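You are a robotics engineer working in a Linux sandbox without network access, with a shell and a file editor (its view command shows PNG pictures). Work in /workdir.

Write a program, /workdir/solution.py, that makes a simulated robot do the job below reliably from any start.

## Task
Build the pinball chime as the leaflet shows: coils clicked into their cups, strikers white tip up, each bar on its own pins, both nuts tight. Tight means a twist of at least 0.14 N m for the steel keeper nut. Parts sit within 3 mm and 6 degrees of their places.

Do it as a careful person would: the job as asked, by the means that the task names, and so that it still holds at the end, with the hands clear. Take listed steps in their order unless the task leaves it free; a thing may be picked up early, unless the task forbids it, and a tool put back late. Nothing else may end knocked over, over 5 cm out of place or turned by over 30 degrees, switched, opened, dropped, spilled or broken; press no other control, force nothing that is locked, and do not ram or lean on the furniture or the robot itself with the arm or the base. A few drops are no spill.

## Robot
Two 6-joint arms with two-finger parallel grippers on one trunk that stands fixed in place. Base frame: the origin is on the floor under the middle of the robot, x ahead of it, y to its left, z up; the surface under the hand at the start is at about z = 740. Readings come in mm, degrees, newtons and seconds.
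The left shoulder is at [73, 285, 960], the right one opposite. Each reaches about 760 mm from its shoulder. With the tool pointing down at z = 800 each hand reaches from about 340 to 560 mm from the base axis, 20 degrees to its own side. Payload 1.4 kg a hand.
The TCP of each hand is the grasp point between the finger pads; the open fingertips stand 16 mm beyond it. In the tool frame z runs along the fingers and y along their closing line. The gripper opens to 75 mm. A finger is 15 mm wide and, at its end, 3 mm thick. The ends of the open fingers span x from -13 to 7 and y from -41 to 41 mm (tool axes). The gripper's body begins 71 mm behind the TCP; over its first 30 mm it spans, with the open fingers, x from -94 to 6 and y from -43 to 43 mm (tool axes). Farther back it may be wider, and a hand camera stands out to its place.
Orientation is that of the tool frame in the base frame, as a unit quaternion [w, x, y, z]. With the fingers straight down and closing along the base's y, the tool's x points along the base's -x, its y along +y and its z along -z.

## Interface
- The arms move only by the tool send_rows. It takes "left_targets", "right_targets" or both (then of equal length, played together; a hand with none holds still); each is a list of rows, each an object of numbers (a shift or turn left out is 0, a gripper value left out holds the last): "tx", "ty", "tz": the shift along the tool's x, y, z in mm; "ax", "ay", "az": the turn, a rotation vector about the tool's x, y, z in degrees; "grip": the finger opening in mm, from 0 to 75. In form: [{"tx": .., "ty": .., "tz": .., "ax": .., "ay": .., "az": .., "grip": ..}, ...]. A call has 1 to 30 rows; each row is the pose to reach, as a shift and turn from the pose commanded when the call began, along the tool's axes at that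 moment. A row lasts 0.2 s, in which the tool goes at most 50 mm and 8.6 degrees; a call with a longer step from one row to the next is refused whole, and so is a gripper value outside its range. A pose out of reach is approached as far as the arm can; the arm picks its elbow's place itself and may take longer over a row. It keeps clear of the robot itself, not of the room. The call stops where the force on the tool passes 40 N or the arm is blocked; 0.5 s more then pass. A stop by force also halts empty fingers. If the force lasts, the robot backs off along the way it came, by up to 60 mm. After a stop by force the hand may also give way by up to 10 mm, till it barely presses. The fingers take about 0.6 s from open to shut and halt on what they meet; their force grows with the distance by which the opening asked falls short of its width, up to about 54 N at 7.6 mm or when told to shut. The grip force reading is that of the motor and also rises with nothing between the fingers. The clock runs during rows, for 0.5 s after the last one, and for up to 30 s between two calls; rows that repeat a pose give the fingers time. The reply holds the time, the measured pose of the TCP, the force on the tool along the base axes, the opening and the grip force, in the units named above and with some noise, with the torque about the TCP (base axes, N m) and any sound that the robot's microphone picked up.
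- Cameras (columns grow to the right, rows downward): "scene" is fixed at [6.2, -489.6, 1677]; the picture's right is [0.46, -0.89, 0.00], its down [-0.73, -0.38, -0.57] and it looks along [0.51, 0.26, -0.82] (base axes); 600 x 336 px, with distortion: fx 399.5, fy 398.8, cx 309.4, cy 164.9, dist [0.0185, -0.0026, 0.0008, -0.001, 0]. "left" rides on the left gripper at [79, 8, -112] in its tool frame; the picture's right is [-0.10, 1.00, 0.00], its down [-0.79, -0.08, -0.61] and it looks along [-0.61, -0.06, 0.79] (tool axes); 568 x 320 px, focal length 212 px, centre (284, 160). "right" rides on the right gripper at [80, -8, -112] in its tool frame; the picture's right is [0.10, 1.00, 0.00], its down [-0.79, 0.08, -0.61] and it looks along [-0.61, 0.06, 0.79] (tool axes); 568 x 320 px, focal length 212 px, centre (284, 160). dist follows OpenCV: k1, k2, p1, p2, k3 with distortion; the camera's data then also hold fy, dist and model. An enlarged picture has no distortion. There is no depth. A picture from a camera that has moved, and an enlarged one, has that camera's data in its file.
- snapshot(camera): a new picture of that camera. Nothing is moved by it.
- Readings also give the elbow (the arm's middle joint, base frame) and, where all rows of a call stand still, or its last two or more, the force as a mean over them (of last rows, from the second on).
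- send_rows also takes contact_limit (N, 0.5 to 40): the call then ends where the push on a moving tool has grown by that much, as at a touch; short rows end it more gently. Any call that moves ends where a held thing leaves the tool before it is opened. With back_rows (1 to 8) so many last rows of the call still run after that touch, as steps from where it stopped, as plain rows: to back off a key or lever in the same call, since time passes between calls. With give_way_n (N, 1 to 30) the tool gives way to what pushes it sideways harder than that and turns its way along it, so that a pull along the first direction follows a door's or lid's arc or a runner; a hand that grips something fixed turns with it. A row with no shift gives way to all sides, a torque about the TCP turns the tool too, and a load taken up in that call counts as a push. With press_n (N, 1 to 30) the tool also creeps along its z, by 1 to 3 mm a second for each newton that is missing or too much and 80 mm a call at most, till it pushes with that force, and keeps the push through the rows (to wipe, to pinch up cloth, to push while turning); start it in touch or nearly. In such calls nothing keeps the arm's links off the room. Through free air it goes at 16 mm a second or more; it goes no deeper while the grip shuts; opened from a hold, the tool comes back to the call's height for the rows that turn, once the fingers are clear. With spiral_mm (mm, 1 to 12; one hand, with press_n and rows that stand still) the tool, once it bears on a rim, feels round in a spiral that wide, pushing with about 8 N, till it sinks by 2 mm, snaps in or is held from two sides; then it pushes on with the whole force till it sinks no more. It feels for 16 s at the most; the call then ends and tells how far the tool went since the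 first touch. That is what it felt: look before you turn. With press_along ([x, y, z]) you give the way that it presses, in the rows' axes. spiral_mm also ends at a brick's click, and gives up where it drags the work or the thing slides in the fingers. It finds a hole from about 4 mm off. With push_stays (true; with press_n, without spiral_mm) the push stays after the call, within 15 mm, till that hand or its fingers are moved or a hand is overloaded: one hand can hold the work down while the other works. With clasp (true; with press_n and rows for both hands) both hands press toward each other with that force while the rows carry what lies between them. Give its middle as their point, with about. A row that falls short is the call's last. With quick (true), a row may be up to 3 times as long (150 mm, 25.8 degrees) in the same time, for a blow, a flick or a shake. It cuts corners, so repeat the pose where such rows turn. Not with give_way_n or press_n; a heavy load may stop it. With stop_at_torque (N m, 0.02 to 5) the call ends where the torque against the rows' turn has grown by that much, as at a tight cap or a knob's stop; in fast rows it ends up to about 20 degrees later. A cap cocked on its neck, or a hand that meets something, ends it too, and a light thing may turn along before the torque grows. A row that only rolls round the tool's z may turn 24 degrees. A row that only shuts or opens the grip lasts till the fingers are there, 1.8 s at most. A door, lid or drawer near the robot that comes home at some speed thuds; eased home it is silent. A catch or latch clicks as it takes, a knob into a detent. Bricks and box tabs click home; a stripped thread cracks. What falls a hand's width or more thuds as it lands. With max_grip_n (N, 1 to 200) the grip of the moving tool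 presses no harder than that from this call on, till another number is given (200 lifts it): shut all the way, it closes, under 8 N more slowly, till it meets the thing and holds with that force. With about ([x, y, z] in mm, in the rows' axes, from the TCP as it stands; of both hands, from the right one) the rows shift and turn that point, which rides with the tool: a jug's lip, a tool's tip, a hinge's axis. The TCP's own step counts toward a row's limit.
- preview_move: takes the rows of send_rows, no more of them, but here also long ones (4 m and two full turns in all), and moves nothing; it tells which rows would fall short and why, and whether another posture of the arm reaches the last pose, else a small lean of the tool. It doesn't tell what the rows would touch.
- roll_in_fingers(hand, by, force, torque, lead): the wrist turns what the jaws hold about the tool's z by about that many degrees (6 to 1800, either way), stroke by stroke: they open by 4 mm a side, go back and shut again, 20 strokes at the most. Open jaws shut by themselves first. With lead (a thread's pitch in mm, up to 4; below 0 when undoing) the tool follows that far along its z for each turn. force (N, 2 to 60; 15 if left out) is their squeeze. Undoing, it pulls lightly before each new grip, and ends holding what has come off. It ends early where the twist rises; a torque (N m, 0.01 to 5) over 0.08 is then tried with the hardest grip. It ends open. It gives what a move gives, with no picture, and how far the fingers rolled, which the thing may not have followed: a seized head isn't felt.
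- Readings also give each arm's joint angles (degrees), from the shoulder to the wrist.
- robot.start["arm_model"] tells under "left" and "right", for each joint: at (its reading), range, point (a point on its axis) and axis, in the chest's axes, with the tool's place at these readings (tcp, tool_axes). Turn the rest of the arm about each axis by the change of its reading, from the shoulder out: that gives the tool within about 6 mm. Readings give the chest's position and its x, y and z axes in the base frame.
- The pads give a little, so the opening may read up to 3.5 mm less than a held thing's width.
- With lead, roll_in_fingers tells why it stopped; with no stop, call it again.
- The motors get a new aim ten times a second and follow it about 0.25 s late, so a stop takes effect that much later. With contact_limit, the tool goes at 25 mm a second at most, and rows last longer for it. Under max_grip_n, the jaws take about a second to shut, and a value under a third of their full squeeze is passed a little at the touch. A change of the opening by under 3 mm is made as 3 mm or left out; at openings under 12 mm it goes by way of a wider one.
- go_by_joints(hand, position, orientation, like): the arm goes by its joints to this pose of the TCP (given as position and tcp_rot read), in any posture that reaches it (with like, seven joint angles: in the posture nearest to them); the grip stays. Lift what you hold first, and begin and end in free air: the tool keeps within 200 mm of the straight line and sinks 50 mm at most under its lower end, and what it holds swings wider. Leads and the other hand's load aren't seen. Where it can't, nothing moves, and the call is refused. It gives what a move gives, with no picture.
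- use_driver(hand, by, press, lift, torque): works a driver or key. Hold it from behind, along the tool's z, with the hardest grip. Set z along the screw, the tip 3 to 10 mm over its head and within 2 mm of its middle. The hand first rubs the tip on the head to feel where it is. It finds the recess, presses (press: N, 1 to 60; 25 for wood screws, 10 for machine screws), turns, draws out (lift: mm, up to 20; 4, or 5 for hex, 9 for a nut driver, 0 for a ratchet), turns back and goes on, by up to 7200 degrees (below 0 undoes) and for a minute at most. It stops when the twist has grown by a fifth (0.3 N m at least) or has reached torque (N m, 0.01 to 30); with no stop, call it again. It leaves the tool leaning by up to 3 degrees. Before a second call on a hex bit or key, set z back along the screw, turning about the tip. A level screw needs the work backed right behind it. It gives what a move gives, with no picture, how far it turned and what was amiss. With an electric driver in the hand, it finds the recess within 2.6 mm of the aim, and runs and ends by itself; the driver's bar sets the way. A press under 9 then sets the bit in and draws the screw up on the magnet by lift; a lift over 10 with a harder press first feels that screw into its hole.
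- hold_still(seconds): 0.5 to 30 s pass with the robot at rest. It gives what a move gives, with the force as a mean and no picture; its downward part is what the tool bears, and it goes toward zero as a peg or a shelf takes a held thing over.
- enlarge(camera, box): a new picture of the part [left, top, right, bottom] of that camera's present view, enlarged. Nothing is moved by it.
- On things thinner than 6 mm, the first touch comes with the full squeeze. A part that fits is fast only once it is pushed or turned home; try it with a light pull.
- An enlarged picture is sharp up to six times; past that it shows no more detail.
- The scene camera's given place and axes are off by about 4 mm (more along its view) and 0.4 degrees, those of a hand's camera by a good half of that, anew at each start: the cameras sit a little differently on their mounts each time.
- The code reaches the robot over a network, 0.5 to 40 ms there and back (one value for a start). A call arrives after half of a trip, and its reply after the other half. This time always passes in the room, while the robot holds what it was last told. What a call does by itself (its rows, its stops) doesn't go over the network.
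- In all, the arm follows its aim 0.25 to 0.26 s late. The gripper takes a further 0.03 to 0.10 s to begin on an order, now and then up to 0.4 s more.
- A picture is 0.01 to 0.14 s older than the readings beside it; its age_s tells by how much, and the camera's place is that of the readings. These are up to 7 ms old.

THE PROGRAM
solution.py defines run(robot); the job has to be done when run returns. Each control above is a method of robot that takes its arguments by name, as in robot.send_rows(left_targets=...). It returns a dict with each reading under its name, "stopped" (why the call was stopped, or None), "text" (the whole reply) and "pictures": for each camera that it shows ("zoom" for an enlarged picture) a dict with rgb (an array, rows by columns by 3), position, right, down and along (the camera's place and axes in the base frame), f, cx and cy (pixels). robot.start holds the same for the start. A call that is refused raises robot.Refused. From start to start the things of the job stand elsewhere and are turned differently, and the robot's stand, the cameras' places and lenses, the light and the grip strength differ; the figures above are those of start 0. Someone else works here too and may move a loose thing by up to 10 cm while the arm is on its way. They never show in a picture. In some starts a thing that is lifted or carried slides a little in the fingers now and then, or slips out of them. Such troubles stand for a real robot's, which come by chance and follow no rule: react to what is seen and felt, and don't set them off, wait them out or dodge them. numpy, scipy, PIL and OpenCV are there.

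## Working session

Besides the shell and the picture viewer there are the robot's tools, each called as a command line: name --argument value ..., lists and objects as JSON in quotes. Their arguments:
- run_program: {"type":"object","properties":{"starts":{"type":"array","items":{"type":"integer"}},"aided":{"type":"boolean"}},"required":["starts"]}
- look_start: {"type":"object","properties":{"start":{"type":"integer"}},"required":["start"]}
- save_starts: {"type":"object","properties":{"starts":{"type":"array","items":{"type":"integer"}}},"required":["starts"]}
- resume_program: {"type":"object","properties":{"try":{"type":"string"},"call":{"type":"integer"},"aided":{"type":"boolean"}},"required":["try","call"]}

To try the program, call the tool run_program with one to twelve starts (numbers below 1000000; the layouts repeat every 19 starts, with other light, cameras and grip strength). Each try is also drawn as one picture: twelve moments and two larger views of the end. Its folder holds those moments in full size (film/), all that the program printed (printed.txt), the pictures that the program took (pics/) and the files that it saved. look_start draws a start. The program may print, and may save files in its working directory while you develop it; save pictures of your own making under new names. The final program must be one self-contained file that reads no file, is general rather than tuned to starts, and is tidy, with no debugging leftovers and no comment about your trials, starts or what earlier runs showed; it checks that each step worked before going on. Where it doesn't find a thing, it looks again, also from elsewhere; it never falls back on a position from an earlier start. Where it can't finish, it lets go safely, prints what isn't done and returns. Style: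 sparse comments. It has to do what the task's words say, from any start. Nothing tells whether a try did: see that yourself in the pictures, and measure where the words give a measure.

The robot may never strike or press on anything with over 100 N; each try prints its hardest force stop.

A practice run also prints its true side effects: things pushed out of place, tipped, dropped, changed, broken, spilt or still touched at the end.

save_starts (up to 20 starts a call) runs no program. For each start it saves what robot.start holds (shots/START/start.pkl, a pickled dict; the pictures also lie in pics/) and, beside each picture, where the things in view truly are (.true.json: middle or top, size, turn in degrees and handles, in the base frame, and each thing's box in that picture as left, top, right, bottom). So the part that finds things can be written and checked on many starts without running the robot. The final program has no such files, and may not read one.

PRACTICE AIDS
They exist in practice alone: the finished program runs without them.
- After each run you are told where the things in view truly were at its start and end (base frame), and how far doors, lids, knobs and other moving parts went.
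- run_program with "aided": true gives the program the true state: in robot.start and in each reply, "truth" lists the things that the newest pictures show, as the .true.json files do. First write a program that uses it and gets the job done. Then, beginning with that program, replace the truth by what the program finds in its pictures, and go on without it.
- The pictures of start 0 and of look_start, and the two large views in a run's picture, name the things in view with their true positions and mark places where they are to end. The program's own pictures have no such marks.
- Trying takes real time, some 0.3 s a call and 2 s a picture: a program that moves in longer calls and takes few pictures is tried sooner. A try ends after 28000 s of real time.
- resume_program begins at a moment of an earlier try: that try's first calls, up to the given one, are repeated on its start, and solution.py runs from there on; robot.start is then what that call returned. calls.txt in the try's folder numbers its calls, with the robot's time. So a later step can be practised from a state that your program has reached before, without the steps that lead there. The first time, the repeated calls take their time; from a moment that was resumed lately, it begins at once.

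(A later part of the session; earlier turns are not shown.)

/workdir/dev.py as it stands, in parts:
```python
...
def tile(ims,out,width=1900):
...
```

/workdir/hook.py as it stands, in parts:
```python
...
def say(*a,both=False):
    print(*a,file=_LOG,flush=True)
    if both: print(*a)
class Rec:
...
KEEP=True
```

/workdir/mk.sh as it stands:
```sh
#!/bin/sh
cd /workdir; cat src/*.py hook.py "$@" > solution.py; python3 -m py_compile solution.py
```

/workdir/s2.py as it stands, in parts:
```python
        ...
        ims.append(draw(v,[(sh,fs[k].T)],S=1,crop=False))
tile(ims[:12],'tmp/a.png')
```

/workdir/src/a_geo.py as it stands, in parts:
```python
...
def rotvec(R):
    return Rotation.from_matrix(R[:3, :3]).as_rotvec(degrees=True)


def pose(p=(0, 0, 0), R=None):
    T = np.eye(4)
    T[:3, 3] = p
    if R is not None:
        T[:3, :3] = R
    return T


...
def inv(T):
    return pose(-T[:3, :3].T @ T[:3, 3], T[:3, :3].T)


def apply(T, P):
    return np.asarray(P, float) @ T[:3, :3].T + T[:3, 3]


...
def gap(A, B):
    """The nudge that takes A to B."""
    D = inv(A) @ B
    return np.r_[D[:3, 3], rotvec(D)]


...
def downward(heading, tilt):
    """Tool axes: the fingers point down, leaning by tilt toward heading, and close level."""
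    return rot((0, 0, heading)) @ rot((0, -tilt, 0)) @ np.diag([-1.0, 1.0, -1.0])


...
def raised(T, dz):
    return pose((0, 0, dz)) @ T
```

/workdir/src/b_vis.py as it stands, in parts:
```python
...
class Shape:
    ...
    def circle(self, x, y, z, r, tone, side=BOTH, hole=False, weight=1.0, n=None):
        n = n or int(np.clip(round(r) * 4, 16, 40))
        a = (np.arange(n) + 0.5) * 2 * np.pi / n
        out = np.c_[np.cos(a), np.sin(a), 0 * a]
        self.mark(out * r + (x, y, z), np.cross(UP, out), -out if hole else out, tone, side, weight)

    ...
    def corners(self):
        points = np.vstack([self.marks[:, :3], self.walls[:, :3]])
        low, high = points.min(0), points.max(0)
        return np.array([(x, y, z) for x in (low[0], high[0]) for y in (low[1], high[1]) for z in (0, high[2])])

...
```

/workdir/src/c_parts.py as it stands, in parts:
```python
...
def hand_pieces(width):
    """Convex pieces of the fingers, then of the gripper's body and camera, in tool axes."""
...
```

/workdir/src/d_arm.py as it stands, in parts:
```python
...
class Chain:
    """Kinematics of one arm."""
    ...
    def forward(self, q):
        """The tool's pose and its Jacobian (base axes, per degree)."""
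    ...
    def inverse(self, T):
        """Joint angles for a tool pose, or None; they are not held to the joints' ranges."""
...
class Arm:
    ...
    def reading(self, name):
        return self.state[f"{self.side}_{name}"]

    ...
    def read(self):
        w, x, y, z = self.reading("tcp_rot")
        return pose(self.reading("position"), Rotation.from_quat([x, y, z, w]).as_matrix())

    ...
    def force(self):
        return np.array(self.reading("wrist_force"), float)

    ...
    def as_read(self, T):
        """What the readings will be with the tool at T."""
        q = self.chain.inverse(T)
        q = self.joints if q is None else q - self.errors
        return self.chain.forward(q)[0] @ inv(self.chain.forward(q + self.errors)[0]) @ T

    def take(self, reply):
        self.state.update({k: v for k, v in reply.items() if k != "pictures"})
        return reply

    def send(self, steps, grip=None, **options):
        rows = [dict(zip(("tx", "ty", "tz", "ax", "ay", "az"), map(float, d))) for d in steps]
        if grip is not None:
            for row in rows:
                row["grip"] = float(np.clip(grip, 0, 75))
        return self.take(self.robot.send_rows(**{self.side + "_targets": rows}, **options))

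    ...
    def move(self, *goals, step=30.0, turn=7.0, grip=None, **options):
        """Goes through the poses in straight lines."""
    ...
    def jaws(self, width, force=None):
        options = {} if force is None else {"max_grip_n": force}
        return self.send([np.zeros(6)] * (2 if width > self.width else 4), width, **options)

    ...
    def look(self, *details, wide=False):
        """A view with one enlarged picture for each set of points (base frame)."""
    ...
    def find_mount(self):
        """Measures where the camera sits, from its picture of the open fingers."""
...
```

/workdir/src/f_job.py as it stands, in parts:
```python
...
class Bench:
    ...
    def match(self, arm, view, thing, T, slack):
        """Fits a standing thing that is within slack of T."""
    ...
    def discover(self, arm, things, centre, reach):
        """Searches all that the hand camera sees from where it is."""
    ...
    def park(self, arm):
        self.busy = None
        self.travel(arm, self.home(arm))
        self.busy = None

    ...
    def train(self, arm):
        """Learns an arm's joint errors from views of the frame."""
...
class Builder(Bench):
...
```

View /workdir/runs/008_start2/film.png

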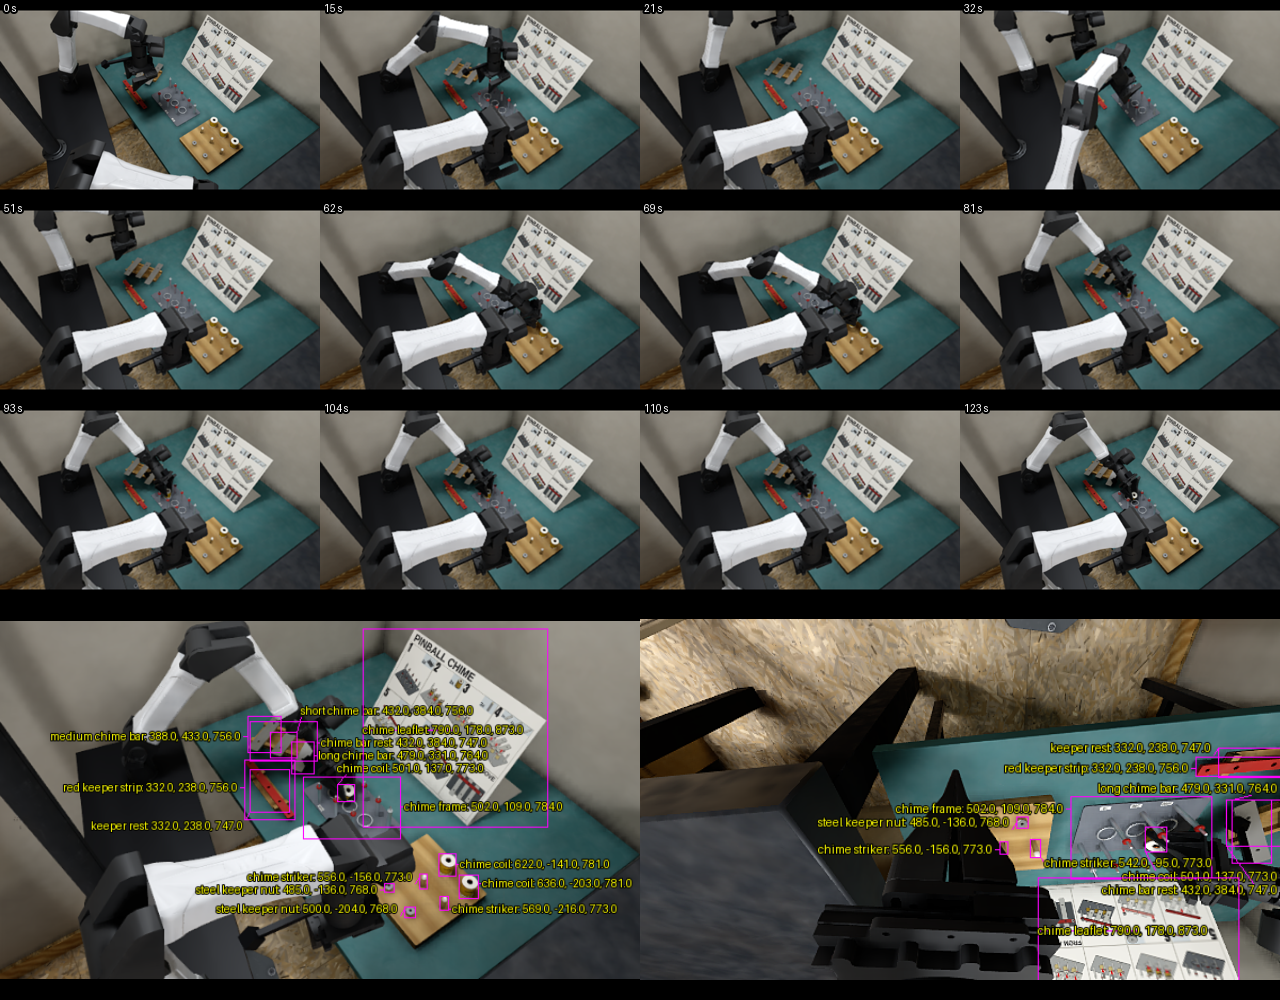

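```bash
cd /workdir; cat > e4.py <<'E'
def run(robot):
    global KEEP;KEEP=False
    robot=Rec(robot,1);b=Builder(robot);log=[]
    try:
        for arm in b.arms: b.park(arm);arm.find_mount()
        a=b.arms[1];b.discover(a,[b.frame],np.array([500.,0]),420);b.train(a)
        def absolute(T):
            T=a.as_read(T);q=Rotation.from_matrix(T[:3,:3]).as_quat()
            a.take(robot.go_by_joints(hand='right',position=list(map(float,T[:3,3])),orientation=[float(q[3]),*map(float,q[:3])]));return T
        def go(q,tag,look=True,n=1):
            nonlocal aim
            T=a.chain.forward(q)[0];d=gap(aim,T);a.send([d*(k+1)/n for k in range(n)]+[d]*3);aim=T
            e=dict(tag=tag,aim=q.copy(),read=a.read,q=a.joints,F=a.force,M=np.array(a.reading('torque')),errors=a.errors,mount=a.mount)
            if look:
                v=a.look(apply(b.frame.T,b.frame.own.corners()));f=b.match(a,v,b.frame,b.frame.T,4);e.update(cam=f.T,score=f.score,frame=b.frame.T)
            log.append(e)
        P=b.frame.T[:3,3]
        aim=absolute(pose(P+(-20,-20,125),downward(35,30)));q0=a.chain.inverse(aim);aim=a.chain.forward(q0)[0]
        amp=np.array([.8,.8,.8,1.6,1.6,1.6])
        seq=np.r_[1,np.linspace(1,-1,21)[1:],np.linspace(-1,1,21)[1:],-1,0,1,0,-1,0,.1,.2,-1,.2,-1,.25,-1,.3]
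        for s in seq: go(q0+amp*s,'loop')
        a.jaws(0,20)
        P=apply(b.frame.T,(90,-150,0))
        aim=absolute(pose(P+(0,0,120),downward(40,15)))
        T0=pose(P+(0,0,24),downward(40,15));go(a.chain.inverse(a.as_read(T0)),'near',n=6)
        for z in range(2,30,2):
            q0=a.chain.inverse(a.as_read(raised(T0,-z)));go(q0,'down')
            if a.force[2]>14: break
        rng=np.random.default_rng(0)
        for k in range(24): go(q0+rng.uniform(-1,1,6)*(.5,.4,.4,1.2,1.5,1.5),'press',look=k%3==0)
        go(a.chain.inverse(a.as_read(raised(T0,20))),'up',n=4)
    except Exception: say(_tb.format_exc(),both=True)
    _pk.dump((log,robot.start['arm_model'],robot.start['chest position']),open('log.pkl','wb'))
E
./mk.sh e4.py
```

```text
(no output)
```

run_program --starts '[2]' --aided true

```text
start 2: the program ran to its end; ended at 162 s after 204 calls; force stops 0; side effects: none; picture: runs/009_start2/film.png
truly, at the start (base frame, mm): chime frame middle [502.0, 109.0, 784.0], turned -78.0 degrees; chime striker middle [542.0, -95.0, 773.0], turned -77.0 degrees; long chime bar middle [476.0, 335.0, 756.0], turned -48.0 degrees; chime striker middle [556.0, -156.0, 773.0], turned -77.0 degrees; medium chime bar middle [388.0, 433.0, 756.0], turned -48.0 degrees; chime striker middle [569.0, -216.0, 773.0], turned -77.0 degrees; short chime bar middle [432.0, 384.0, 756.0], turned -48.0 degrees; red keeper strip middle [332.0, 238.0, 756.0], turned -78.0 degrees; chime coil middle [608.0, -78.0, 781.0], turned -77.0 degrees; chime coil middle [622.0, -141.0, 781.0], turned -77.0 degrees; chime coil middle [636.0, -203.0, 781.0], turned -77.0 degrees; steel keeper nut middle [485.0, -136.0, 768.0], turned -77.0 degrees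; steel keeper nut middle [500.0, -204.0, 768.0], turned -77.0 degrees; keeper rest middle [332.0, 238.0, 747.0], turned 12.0 degrees; chime bar rest middle [432.0, 384.0, 747.0], turned -48.0 degrees; chime parts block middle [556.0, -156.0, 750.0], turned -77.0 degrees
truly, at the end (base frame, mm): chime frame middle [502.0, 109.0, 784.0], turned -78.0 degrees; chime striker middle [542.0, -95.0, 773.0], turned -77.0 degrees; long chime bar middle [476.0, 335.0, 756.0], turned -48.0 degrees; chime striker middle [556.0, -156.0, 773.0], turned -77.0 degrees; medium chime bar middle [388.0, 433.0, 756.0], turned -48.0 degrees; chime striker middle [569.0, -216.0, 773.0], turned -77.0 degrees; short chime bar middle [432.0, 384.0, 756.0], turned -48.0 degrees; red keeper strip middle [332.0, 238.0, 756.0], turned -78.0 degrees; chime coil middle [608.0, -78.0, 781.0], turned -77.0 degrees; chime coil middle [622.0, -141.0, 781.0], turned -77.0 degrees; chime coil middle [636.0, -203.0, 781.0], turned -77.0 degrees; steel keeper nut middle [485.0, -136.0, 768.0], turned -77.0 degrees; steel keeper nut middle [500.0, -204.0, 768.0], turned -77.0 degrees; chime parts block middle [556.0, -156.0, 750.0], turned -77.0 degrees; keeper rest middle [332.0, 238.0, 747.0], turned 12.0 degrees; chime bar rest middle [432.0, 384.0, 747.0], turned -48.0 degrees
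```

```bash
cd /workdir; cat > id1.py <<'E'
from dev import *
import matplotlib;matplotlib.use('Agg');import matplotlib.pyplot as plt
log,model,chest=pickle.load(open('runs/009_start2/log.pkl','rb'))
c=Chain(model['right'],np.array(chest))
for e in log:
    e['qr']=c.inverse(e['read']);T,J=c.forward(e['qr'])
    e['tau']=J[:3].T@e['F']*(180/np.pi)/1000+J[3:].T@e['M']
    if 'cam' in e: e['qv']=c.inverse(log[0]['frame']@inv(e['cam'])@inv(e['mount']))-e['errors']
L=[e for e in log if e['tag']=='loop'];Pp=[e for e in log if e['tag'] in('down','press')]
A=lambda l,k:np.array([e[k] for e in l if k in e])
print('q vs ik',(A(L,'q')-A(L,'qr')).mean(0),A(L,'aim').mean(0))
fig,ax=plt.subplots(4,6,figsize=(22,13))
for j in range(6):
    a=A(L,'aim')[:,j];a0=(a.max()+a.min())/2
    ax[0,j].plot(a[:41]-a0,A(L,'qr')[:41,j]-a0,'.-');ax[0,j].plot(a[:41]-a0,A(L,'qv')[:41,j]-a0,'.-');ax[0,j].plot(a[41:]-a0,A(L,'qr')[41:,j]-a0,'kx');ax[0,j].grid()
    ax[1,j].plot(A(L,'qr')[:,j]-a,A(L,'tau')[:,j],'.');ax[1,j].grid()
    x=A(Pp,'qr')[:,j]-A(Pp,'aim')[:,j];y=A(Pp,'tau')[:,j];ax[2,j].plot(x,y,'.');ax[2,j].grid();p=np.polyfit(x,y,1);print(j,'kp Nm/deg',p,'Nm/rad',p[0]*57.3,np.std(y-np.polyval(p,x)))
    V=[e for e in Pp if 'qv' in e];ax[3,j].plot(A(V,'tau')[:,j],A(V,'qv')[:,j]-A(V,'qr')[:,j],'.');ax[3,j].grid()
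plt.tight_layout();plt.savefig('tmp/a.png',dpi=80)
for e in log:
    if e['tag'] in('near','down'):
        T=e['frame']@inv(e['cam'])@inv(e['mount']);print(e['tag'],round(e['score'],2),apply(T,np.vstack(hand_pieces(0)))[:,2].min()-740,e['F'],e['M'])
E
python3 id1.py
```

```text
Traceback (most recent call last):
  File "/workdir/id1.py", line 2, in <module>
    import matplotlib;matplotlib.use('Agg');import matplotlib.pyplot as plt
    ^^^^^^^^^^^^^^^^^
ModuleNotFoundError: No module named 'matplotlib'
```

View /workdir/tmp/a.png

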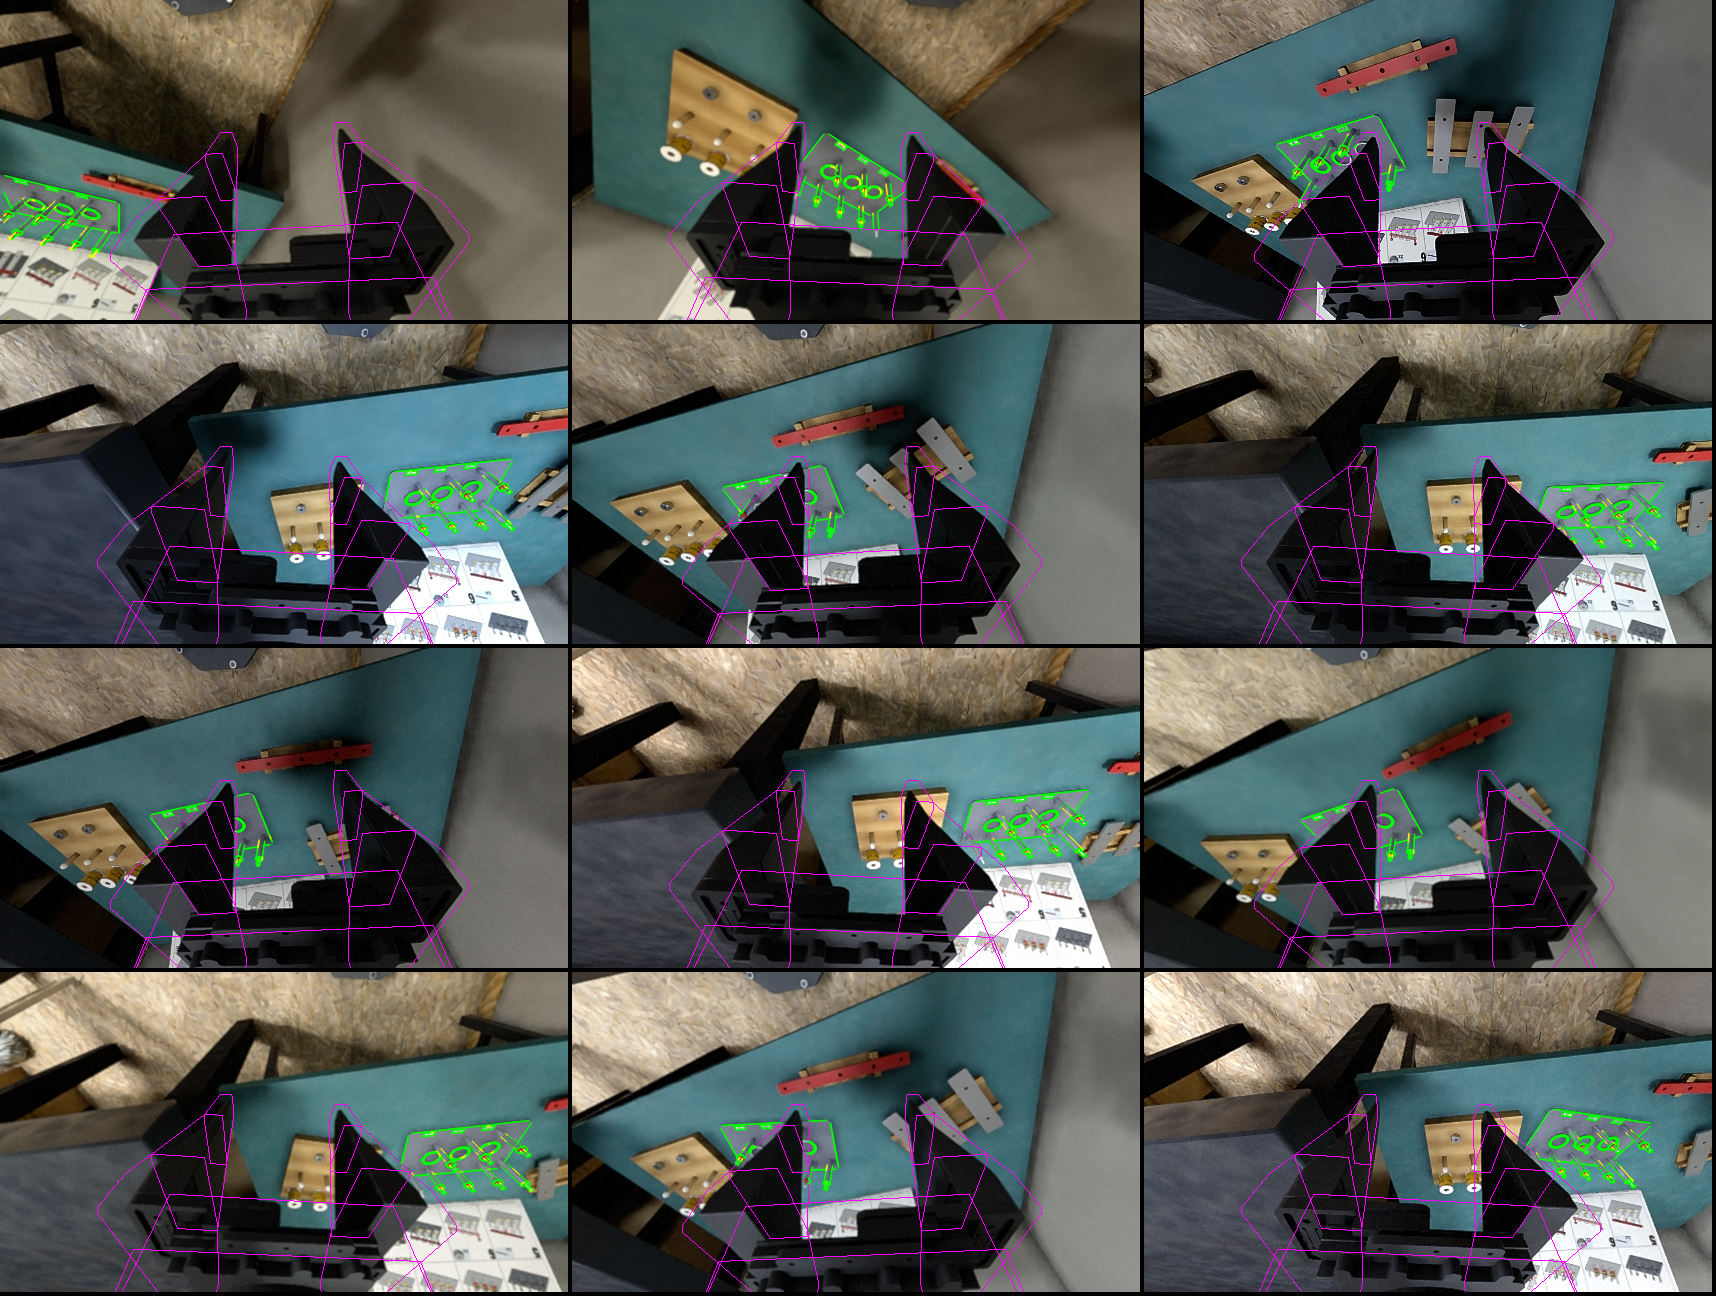

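```bash
cd /workdir; cat >> dev.py <<'E'
def plot(series,title='',size=(310,250)):
    W,H=size;M=np.full((H,W,3),255,np.uint8)
    X=np.concatenate([s[0] for s in series]);Y=np.concatenate([s[1] for s in series])
    x0,x1,y0,y1=X.min(),X.max()+1e-9,Y.min(),Y.max()+1e-9
    f=lambda x,y:(int(10+(x-x0)/(x1-x0)*(W-20)),int(H-20-(y-y0)/(y1-y0)*(H-40)))
    cv2.line(M,f(0,y0),f(0,y1),(200,200,200));cv2.line(M,f(x0,0),f(x1,0),(200,200,200))
    for (x,y,line),c in zip(series,[(0,0,255),(255,0,0),(0,150,0),(0,0,0)]):
        P=[f(a,b) for a,b in zip(x,y)]
        for p in P: cv2.circle(M,p,2,c,-1)
        if line: cv2.polylines(M,[np.int32(P)],False,c,1)
    cv2.putText(M,f'{title} y {y0:.2f}..{y1:.2f}',(3,12),0,.42,(0,0,0));cv2.putText(M,f'x {x0:.2f}..{x1:.2f}',(3,H-4),0,.42,(0,0,0))
    return M
E
python3 - <<'E'
s=open('/workdir/id1.py').read()
s=s.replace("import matplotlib;matplotlib.use('Agg');import matplotlib.pyplot as plt\n","")
a=s.index('fig,ax');b=s.index('for e in log:\n    if e[')
s=s[:a]+'''R=[[],[],[],[]]
for j in range(6):
    a=A(L,'aim')[:,j];a0=(a.max()+a.min())/2
    R[0].append(plot([(a[:41]-a0,A(L,'qr')[:41,j]-a0,1),(a[:41]-a0,A(L,'qv')[:41,j]-a0,1),(a[41:]-a0,A(L,'qr')[41:,j]-a0,0)],f'J{j+1} read,seen'))
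    R[1].append(plot([(A(L,'qr')[:,j]-a,A(L,'tau')[:,j],0)],'tau'))
    x=A(Pp,'qr')[:,j]-A(Pp,'aim')[:,j];y=A(Pp,'tau')[:,j];R[2].append(plot([(x,y,0)],'press tau'));p=np.polyfit(x,y,1);print(j,'kp Nm/deg',p,'Nm/rad',p[0]*57.3,np.std(y-np.polyval(p,x)))
    V=[e for e in Pp if 'qv' in e];R[3].append(plot([(A(V,'tau')[:,j],A(V,'qv')[:,j]-A(V,'qr')[:,j],0)],'flex'))
tile(sum(R,[]),'tmp/a.png')
'''+s[b:]
open('/workdir/id1.py','w').write(s)
E
python3 id1.py
```

```text
q vs ik [ 0.    0.01 -0.03  0.01  0.01  0.01] [42.3  57.68 47.27 46.76 91.65  8.12]
0 kp Nm/deg [1.16 0.03] Nm/rad 66.26554719853883 0.2694308031353266
1 kp Nm/deg [1.46 0.41] Nm/rad 83.4801170756359 0.33706371293537174
2 kp Nm/deg [ 1.15 -0.24] Nm/rad 66.16743474536747 0.42030585875299664
3 kp Nm/deg [0.17 0.1 ] Nm/rad 9.991578143670584 0.2586442156307805
4 kp Nm/deg [ 0.13 -0.06] Nm/rad 7.673264405229701 0.10475554540934148
5 kp Nm/deg [0.1  0.02] Nm/rad 5.7719897244164935 0.03643015284852651
near 0.97 10.636752582299096 [ 0.2 -0.1  0. ] [-0.02  0.02  0.  ]
down 0.98 8.429296234690014 [-0.5  0.8  0.2] [0.   0.02 0.  ]
down 0.97 7.378913608296671 [ 0.2 -0.7  1.1] [-0.01 -0.02  0.  ]
down 0.98 5.462303599457982 [-0.3  0.4  0.8] [-0.01 -0.04 -0.03]
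down 0.98 3.1810359547848748 [-0.4  0.5  0.8] [-0.05 -0.04  0.01]
down 0.99 1.3670232448333763 [0.2 0.2 1.3] [-0.01  0.    0.  ]
down 0.99 0.15594012985707195 [-0.2 -0.1  2.4] [ 0.    0.02 -0.02]
down 0.99 0.10609907250341166 [-1.5 -1.2  2.3] [ 0.   -0.06  0.  ]
down 0.99 0.24290558859729572 [-1.9 -1.6  3.4] [ 0.   -0.06  0.  ]
down 0.99 0.0882108889512665 [-1.  -0.9  3. ] [-0.01 -0.03  0.  ]
down 0.99 0.15874401011126338 [-1.8 -2.   5.4] [-0.04 -0.04  0.01]
down 0.99 0.18823513085203558 [-1.7 -1.5  6.7] [ 0.   -0.03 -0.05]
down 0.99 0.04216969262540715 [-3.3 -2.1  8.8] [ 0.01 -0.01  0.02]
down 0.99 0.15248149695469237 [-3.5 -3.1  9. ] [-0.02 -0.01 -0.02]
down 0.99 0.19693301745132885 [-1.6 -2.3  9.3] [-0.05  0.01 -0.02]
```

View /workdir/tmp/a.png

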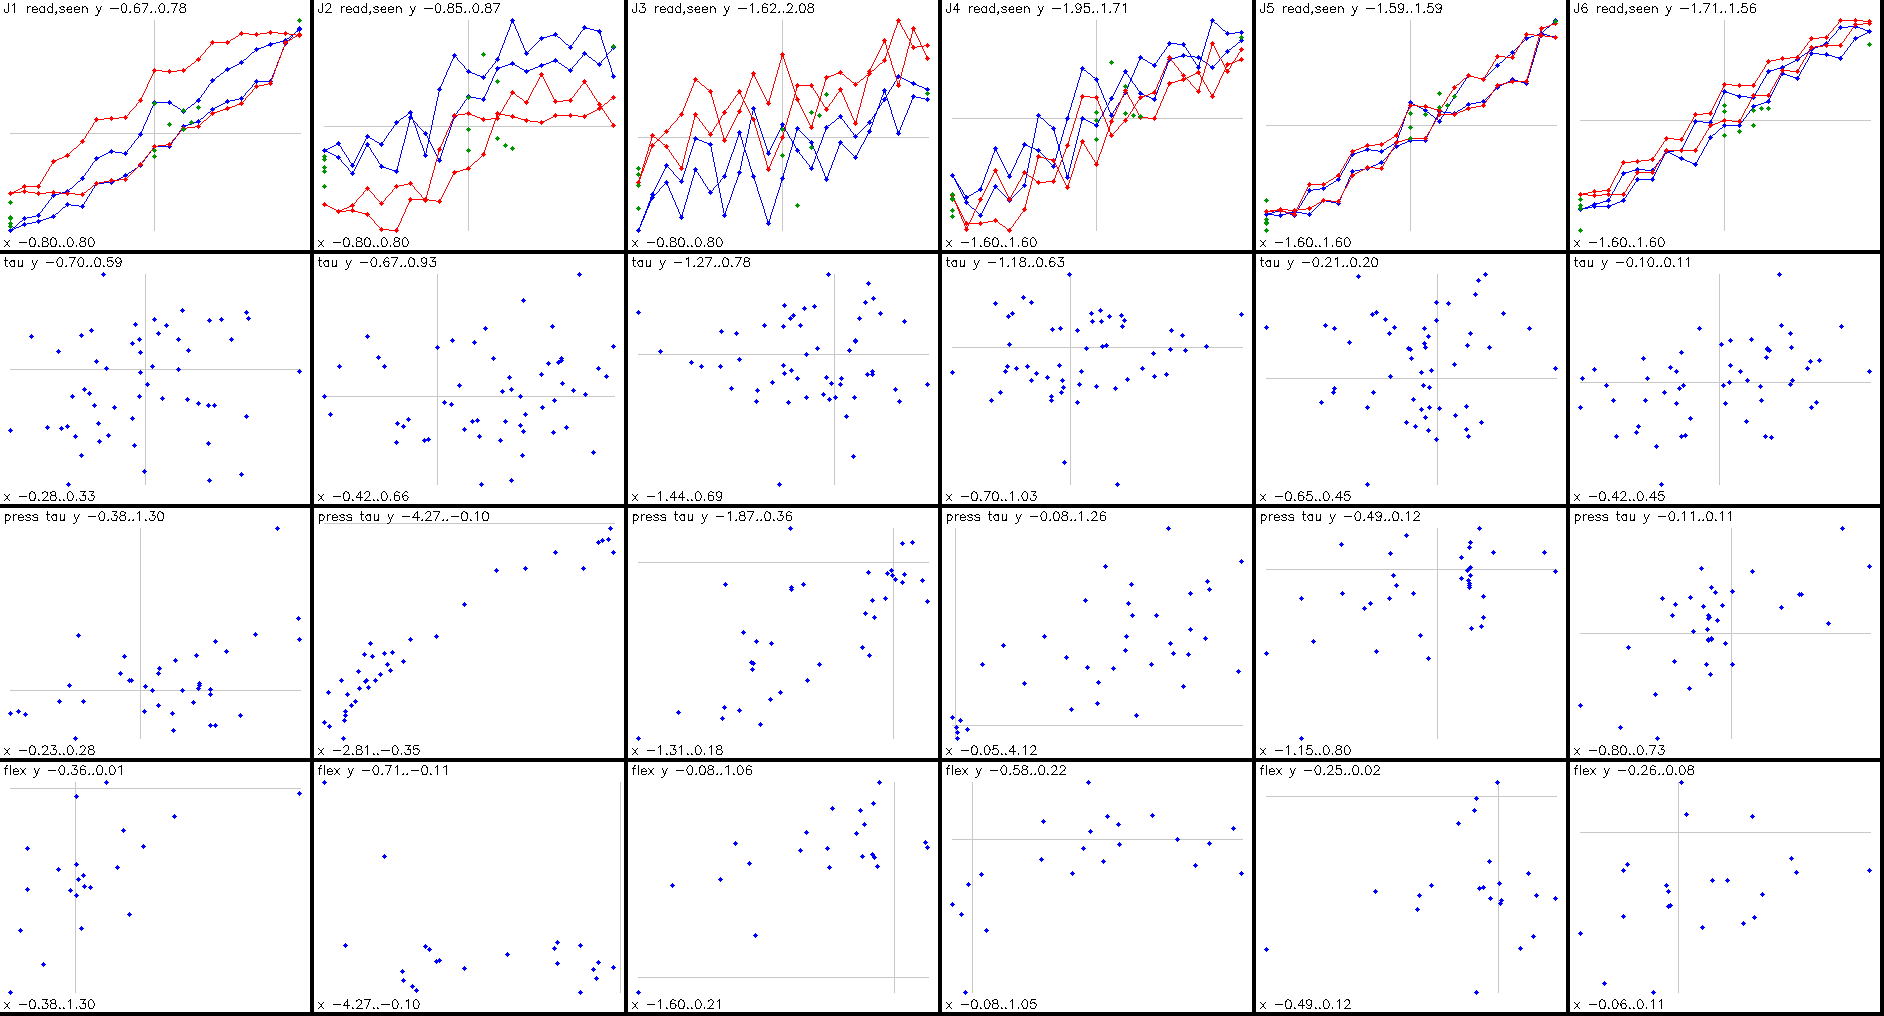

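```bash
cd /workdir; cat > id2.py <<'E'
from dev import *
log,model,chest=pickle.load(open('runs/009_start2/log.pkl','rb'))
c=Chain(model['right'],np.array(chest))
L=[e for e in log if e['tag']=='loop']
for e in L[:55]:
    A=c.forward(e['aim'])[0];S=log[0]['frame']@inv(e['cam'])@inv(e['mount']);Tt=c.forward(e['q']+e['errors'])[0]@inv(c.forward(e['q'])[0])@e['read']
    print(e['aim'][0].round(2),'q-aim',e['q']-e['aim'],'read-aim',e['read'][:3,3]-A[:3,3],rotvec(e['read']@inv(A)),'seen-read',S[:3,3]-Tt[:3,3])
E
python3 id2.py | sed -n '1,32p;42,55p'; grep -n "send_rows" runs/009_start2/calls.txt | sed -n 20,21p | cut -c1-600
```

```text
43.13 q-aim [-0.13 -0.31 -0.3  -0.02 -0.2  -0.18] read-aim [1.43 0.99 4.55] [ 0.53 -0.35  0.22] seen-read [-0.62 -0.96  0.12]
43.05 q-aim [-0.05 -0.13  0.38 -0.26 -0.14 -0.02] read-aim [ 0.2  -0.67 -0.61] [-0.03  0.12 -0.07] seen-read [-1.27 -0.41 -0.17]
42.97 q-aim [ 0.03  0.15 -0.54  0.4   0.02  0.14] read-aim [0.47 0.08 1.12] [ 0.01  0.04 -0.19] seen-read [-1.31 -0.28 -0.17]
42.89 q-aim [ 0.01  0.03  0.34 -0.34 -0.12  0.  ] read-aim [-0.46 -0.07 -2.06] [-0.05  0.13 -0.03] seen-read [-1.74  0.2  -0.25]
42.81 q-aim [-0.01  0.21 -0.28  0.22  0.04  0.16] read-aim [-0.39  0.09 -0.84] [-0.06  0.24 -0.1 ] seen-read [-2.07  0.37 -0.13]
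42.73 q-aim [-0.03  0.49 -1.1   0.68 -0.1   0.02] read-aim [-0.11  0.95  0.57] [ 0.07  0.16 -0.04] seen-read [-1.96  0.81 -0.15]
42.65 q-aim [ 0.05  0.27 -0.42  0.24  0.06  0.18] read-aim [-0.14  0.22 -0.73] [-0.12  0.1  -0.17] seen-read [-2.71  1.17 -0.82]
42.57 q-aim [ 0.03  0.55 -0.74  0.3   0.02  0.34] read-aim [ 0.34  0.6  -1.24] [-0.03  0.28 -0.23] seen-read [-2.6   1.02 -0.38]
42.49 q-aim [ 0.01  0.43 -0.26  0.16 -0.12  0.1 ] read-aim [-0.58  0.38 -2.46] [0.   0.37 0.08] seen-read [-2.65  0.97 -0.48]
42.41 q-aim [ 0.09  0.41 -0.08  0.02  0.14  0.26] read-aim [-1.2   0.67 -3.38] [-0.16  0.24 -0.08] seen-read [-2.15  0.8  -0.48]
42.33 q-aim [ 0.17  0.59 -0.9   0.78  0.3   0.42] read-aim [-1.32  0.76 -1.11] [-0.34  0.23 -0.35] seen-read [-2.34  1.06 -0.29]
42.25 q-aim [ 0.05  0.67 -1.42  0.94 -0.04  0.08] read-aim [-0.24  1.26  0.55] [-0.06  0.28  0.01] seen-read [-2.28  0.87 -0.13]
42.17 q-aim [ 0.03  0.45 -0.44  0.3   0.02  0.24] read-aim [-0.36  0.56 -1.89] [-0.01  0.33 -0.2 ] seen-read [-2.45  0.76 -0.34]
42.09 q-aim [ 0.11  0.13  0.04 -0.14  0.18  0.  ] read-aim [-0.47  0.67 -1.44] [-0.05 -0.08  0.05] seen-read [-2.39  0.82 -0.19]
42.01 q-aim [ 0.19  0.31 -0.18 -0.08  0.24  0.26] read-aim [-0.28  1.08 -2.2 ] [-0.17  0.04 -0.08] seen-read [-2.9   1.06 -0.16]
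41.93 q-aim [ 0.07  0.39 -0.6   0.38 -0.    0.02] read-aim [-0.49  0.9  -1.37] [-0.12  0.18  0.1 ] seen-read [-2.67  1.   -0.15]
41.85 q-aim [ 0.05  0.27 -0.02 -0.06 -0.04  0.18] read-aim [-0.6   0.73 -2.64] [-0.06  0.21 -0.08] seen-read [-2.73  0.84 -0.34]
41.77 q-aim [ 0.13  0.55 -0.94  0.6   0.12  0.34] read-aim [-0.61  1.06 -0.63] [-0.13  0.2  -0.18] seen-read [-2.4   0.87 -0.28]
41.69 q-aim [ 0.01  0.43 -0.46  0.26 -0.12  0.  ] read-aim [-0.72  0.7  -2.32] [-0.07  0.23  0.09] seen-read [-2.4   0.76 -0.21]
41.61 q-aim [ 0.09  0.51 -0.18 -0.08  0.14  0.16] read-aim [-0.52  0.94 -3.81] [-0.25  0.19 -0.04] seen-read [-2.51  0.94 -0.11]
41.53 q-aim [ 0.17  0.59 -0.9   0.58  0.3   0.32] read-aim [-0.52  0.59 -1.92] [-0.33  0.22 -0.18] seen-read [-2.68  1.19 -0.13]
41.61 q-aim [ 0.09  0.51 -0.38  0.02  0.14  0.16] read-aim [-0.12  0.94 -2.91] [-0.11  0.12 -0.03] seen-read [-2.4   0.75 -0.12]
41.69 q-aim [ 0.01  0.43 -0.16 -0.14 -0.02  0.  ] read-aim [ 0.28  0.7  -2.72] [ 0.   -0.01  0.1 ] seen-read [-2.36  0.63 -0.35]
41.77 q-aim [ 0.03  0.35  0.06 -0.2  -0.18 -0.16] read-aim [-0.01  0.66 -2.73] [0.01 0.21 0.22] seen-read [-1.99  0.06 -0.4 ]
41.85 q-aim [-0.05  0.07  0.58 -0.56 -0.24 -0.02] read-aim [-0.5   0.13 -3.54] [0.02 0.23 0.05] seen-read [-1.54 -0.23 -0.31]
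41.93 q-aim [-0.13 -0.01  0.3  -0.32 -0.4  -0.18] read-aim [ 0.21  0.2  -1.37] [0.24 0.14 0.2 ] seen-read [-1.55 -0.33 -0.24]
42.01 q-aim [-0.01  0.21 -0.78  0.52 -0.06  0.06] read-aim [0.62 0.58 1.3 ] [ 0.07  0.11 -0.13] seen-read [-1.17 -0.76 -0.17]
42.09 q-aim [-0.09  0.13 -0.26  0.16 -0.12 -0.1 ] read-aim [ 0.33 -0.43 -0.04] [-0.01  0.16  0.1 ] seen-read [-0.98 -0.65 -0.15]
42.17 q-aim [-0.17  0.05  0.36 -0.5  -0.28 -0.26] read-aim [ 0.74 -0.54 -1.79] [ 0.12 -0.07  0.31] seen-read [-0.97 -0.67 -0.06]
42.25 q-aim [-0.15  0.17 -0.32  0.24 -0.14 -0.02] read-aim [ 0.66 -0.84 -0.55] [-0.01  0.15  0.03] seen-read [-0.98 -0.7  -0.1 ]
42.33 q-aim [-0.13  0.09  0.6  -0.42 -0.2  -0.18] read-aim [-0.42 -0.84 -3.51] [-0.12  0.37  0.09] seen-read [-1.02 -0.88 -0.51]
42.41 q-aim [-0.21  0.21 -0.38  0.22 -0.36 -0.34] read-aim [ 0.7  -0.43  0.12] [0.15 0.18 0.23] seen-read [-0.99 -0.78 -0.21]
41.53 q-aim [0.17 0.39 0.3  0.08 0.2  0.42] read-aim [-2.92  0.19 -5.72] [-0.47  0.67 -0.16] seen-read [-2.65  0.81 -0.29]
42.33 q-aim [-0.13 -0.01 -0.5   0.28 -0.1   0.12] read-aim [ 1.38 -0.04  1.99] [ 0.24 -0.12 -0.22] seen-read [-0.84 -0.95  0.07]
43.13 q-aim [-0.03 -0.21  0.   -0.22 -0.   -0.38] read-aim [1.13 0.49 1.75] [ 0.13 -0.35  0.37] seen-read [-0.78 -0.77 -0.07]
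42.33 q-aim [ 0.27  0.19  0.2  -0.12  0.3   0.32] read-aim [-1.72  0.66 -3.01] [-0.27  0.21 -0.08] seen-read [-2.78  0.9  -0.75]
41.53 q-aim [ 0.17  0.29 -0.1  -0.02  0.2   0.32] read-aim [-1.02  1.39 -2.62] [-0.07  0.15 -0.1 ] seen-read [-2.78  1.07 -0.3 ]
42.33 q-aim [-0.13 -0.01 -0.3  -0.12 -0.1  -0.18] read-aim [ 1.68 -0.14  1.49] [ 0.31 -0.25  0.15] seen-read [-0.54 -0.87  0.16]
42.41 q-aim [-0.01  0.31 -0.98  0.62 -0.06 -0.34] read-aim [1.1  0.37 1.32] [-0.16 -0.06  0.28] seen-read [-1.12 -0.77 -0.12]
42.49 q-aim [ 0.01  0.23 -0.36  0.26  0.18 -0.2 ] read-aim [ 0.42 -0.42 -0.46] [-0.25 -0.05  0.08] seen-read [-0.87 -0.79 -0.33]
41.53 q-aim [ 0.17  0.49 -0.2   0.08  0.3   0.02] read-aim [-1.02  0.49 -3.92] [-0.4   0.15  0.17] seen-read [-3.09  1.47 -0.29]
42.49 q-aim [-0.09 -0.17  0.04 -0.04 -0.02 -0.4 ] read-aim [ 1.12 -1.02  1.14] [ 0.01 -0.24  0.25] seen-read [-0.8  -0.88 -0.05]
41.53 q-aim [ 0.27  0.59 -0.5   0.18 -0.    0.22] read-aim [-1.62  1.69 -3.12] [-0.17  0.35  0.03] seen-read [-2.88  1.33 -0.41]
42.53 q-aim [-0.13 -0.21 -0.1  -0.12 -0.1  -0.28] read-aim [ 1.68 -0.01  2.85] [ 0.34 -0.39  0.12] seen-read [-0.65 -1.05 -0.17]
41.53 q-aim [0.37 0.49 0.3  0.18 0.5  0.32] read-aim [-3.32 -0.01 -6.92] [-0.82  0.55 -0.14] seen-read [-2.93  1.13 -0.46]
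42.57 q-aim [-0.07 -0.35  0.36 -0.3  -0.08 -0.26] read-aim [ 0.74 -0.3   1.66] [ 0.15 -0.31  0.23] seen-read [-1.15 -0.78 -0.04]
55:55 39.9 s send_rows
57:57 41.4 s send_rows
```

```bash
cd /workdir; cat > e5.py <<'E'
def run(robot):
    global KEEP;KEEP=False
    robot=Rec(robot,1);b=Builder(robot);a=b.arms[1]
    a.move(pose((300,280,980),downward(0,0))) if 0 else b.park(b.arms[0])
    a.move(pose((480,80,880),downward(35,30)))
    def series(name,d,n,rows=1):
        T0=a.read;q0=a.joints;say(name,q0)
        out=[]
        for k in range(n):
            a.send([np.array(d,float)]*rows);out.append(np.r_[gap(T0,a.read),a.joints-q0])
        out=np.array(out).T
        for l,o in zip('x y z ax ay az J1 J2 J3 J4 J5 J6'.split(),out): say(f'  {l:3}',' '.join(f'{v:5.1f}' for v in o))
    series('zero',[0]*6,6)
    series('z .2',[0,0,.2,0,0,0],24)
    series('y .2',[0,.2,0,0,0,0],24)
    series('x .2',[.2,0,0,0,0,0],24)
    series('ay .1',[0,0,0,0,.1,0],24)
    series('az .1',[0,0,0,0,0,.1],24)
    series('z -1',[0,0,-1,0,0,0],16)
E
./mk.sh e5.py
```

```text
(no output)
```

run_program --starts '[2]' --aided true

```text
start 2: the program ran to its end; ended at 113 s after 144 calls; force stops 0; side effects: none; picture: runs/010_start2/film.png
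truly, at the start (base frame, mm): chime frame middle [502.0, 109.0, 784.0], turned -78.0 degrees; chime striker middle [542.0, -95.0, 773.0], turned -77.0 degrees; long chime bar middle [476.0, 335.0, 756.0], turned -48.0 degrees; chime striker middle [556.0, -156.0, 773.0], turned -77.0 degrees; medium chime bar middle [388.0, 433.0, 756.0], turned -48.0 degrees; chime striker middle [569.0, -216.0, 773.0], turned -77.0 degrees; short chime bar middle [432.0, 384.0, 756.0], turned -48.0 degrees; red keeper strip middle [332.0, 238.0, 756.0], turned -78.0 degrees; chime coil middle [608.0, -78.0, 781.0], turned -77.0 degrees; chime coil middle [622.0, -141.0, 781.0], turned -77.0 degrees; chime coil middle [636.0, -203.0, 781.0], turned -77.0 degrees; steel keeper nut middle [485.0, -136.0, 768.0], turned -77.0 degrees; steel keeper nut middle [500.0, -204.0, 768.0], turned -77.0 degrees; keeper rest middle [332.0, 238.0, 747.0], turned 12.0 degrees; chime bar rest middle [432.0, 384.0, 747.0], turned -48.0 degrees; chime parts block middle [556.0, -156.0, 750.0], turned -77.0 degrees
truly, at the end (base frame, mm): chime frame middle [502.0, 109.0, 784.0], turned -78.0 degrees; chime striker middle [542.0, -95.0, 773.0], turned -77.0 degrees; long chime bar middle [476.0, 335.0, 756.0], turned -48.0 degrees; chime striker middle [556.0, -156.0, 773.0], turned -77.0 degrees; medium chime bar middle [388.0, 433.0, 756.0], turned -48.0 degrees; chime striker middle [569.0, -216.0, 773.0], turned -77.0 degrees; short chime bar middle [432.0, 384.0, 756.0], turned -48.0 degrees; red keeper strip middle [332.0, 238.0, 756.0], turned -78.0 degrees; chime coil middle [608.0, -78.0, 781.0], turned -77.0 degrees; chime coil middle [622.0, -141.0, 781.0], turned -77.0 degrees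; chime coil middle [636.0, -203.0, 781.0], turned -77.0 degrees; steel keeper nut middle [485.0, -136.0, 768.0], turned -77.0 degrees; steel keeper nut middle [500.0, -204.0, 768.0], turned -77.0 degrees; keeper rest middle [332.0, 238.0, 747.0], turned 12.0 degrees; chime parts block middle [556.0, -156.0, 750.0], turned -77.0 degrees; chime bar rest middle [432.0, 384.0, 747.0], turned -48.0 degrees
```

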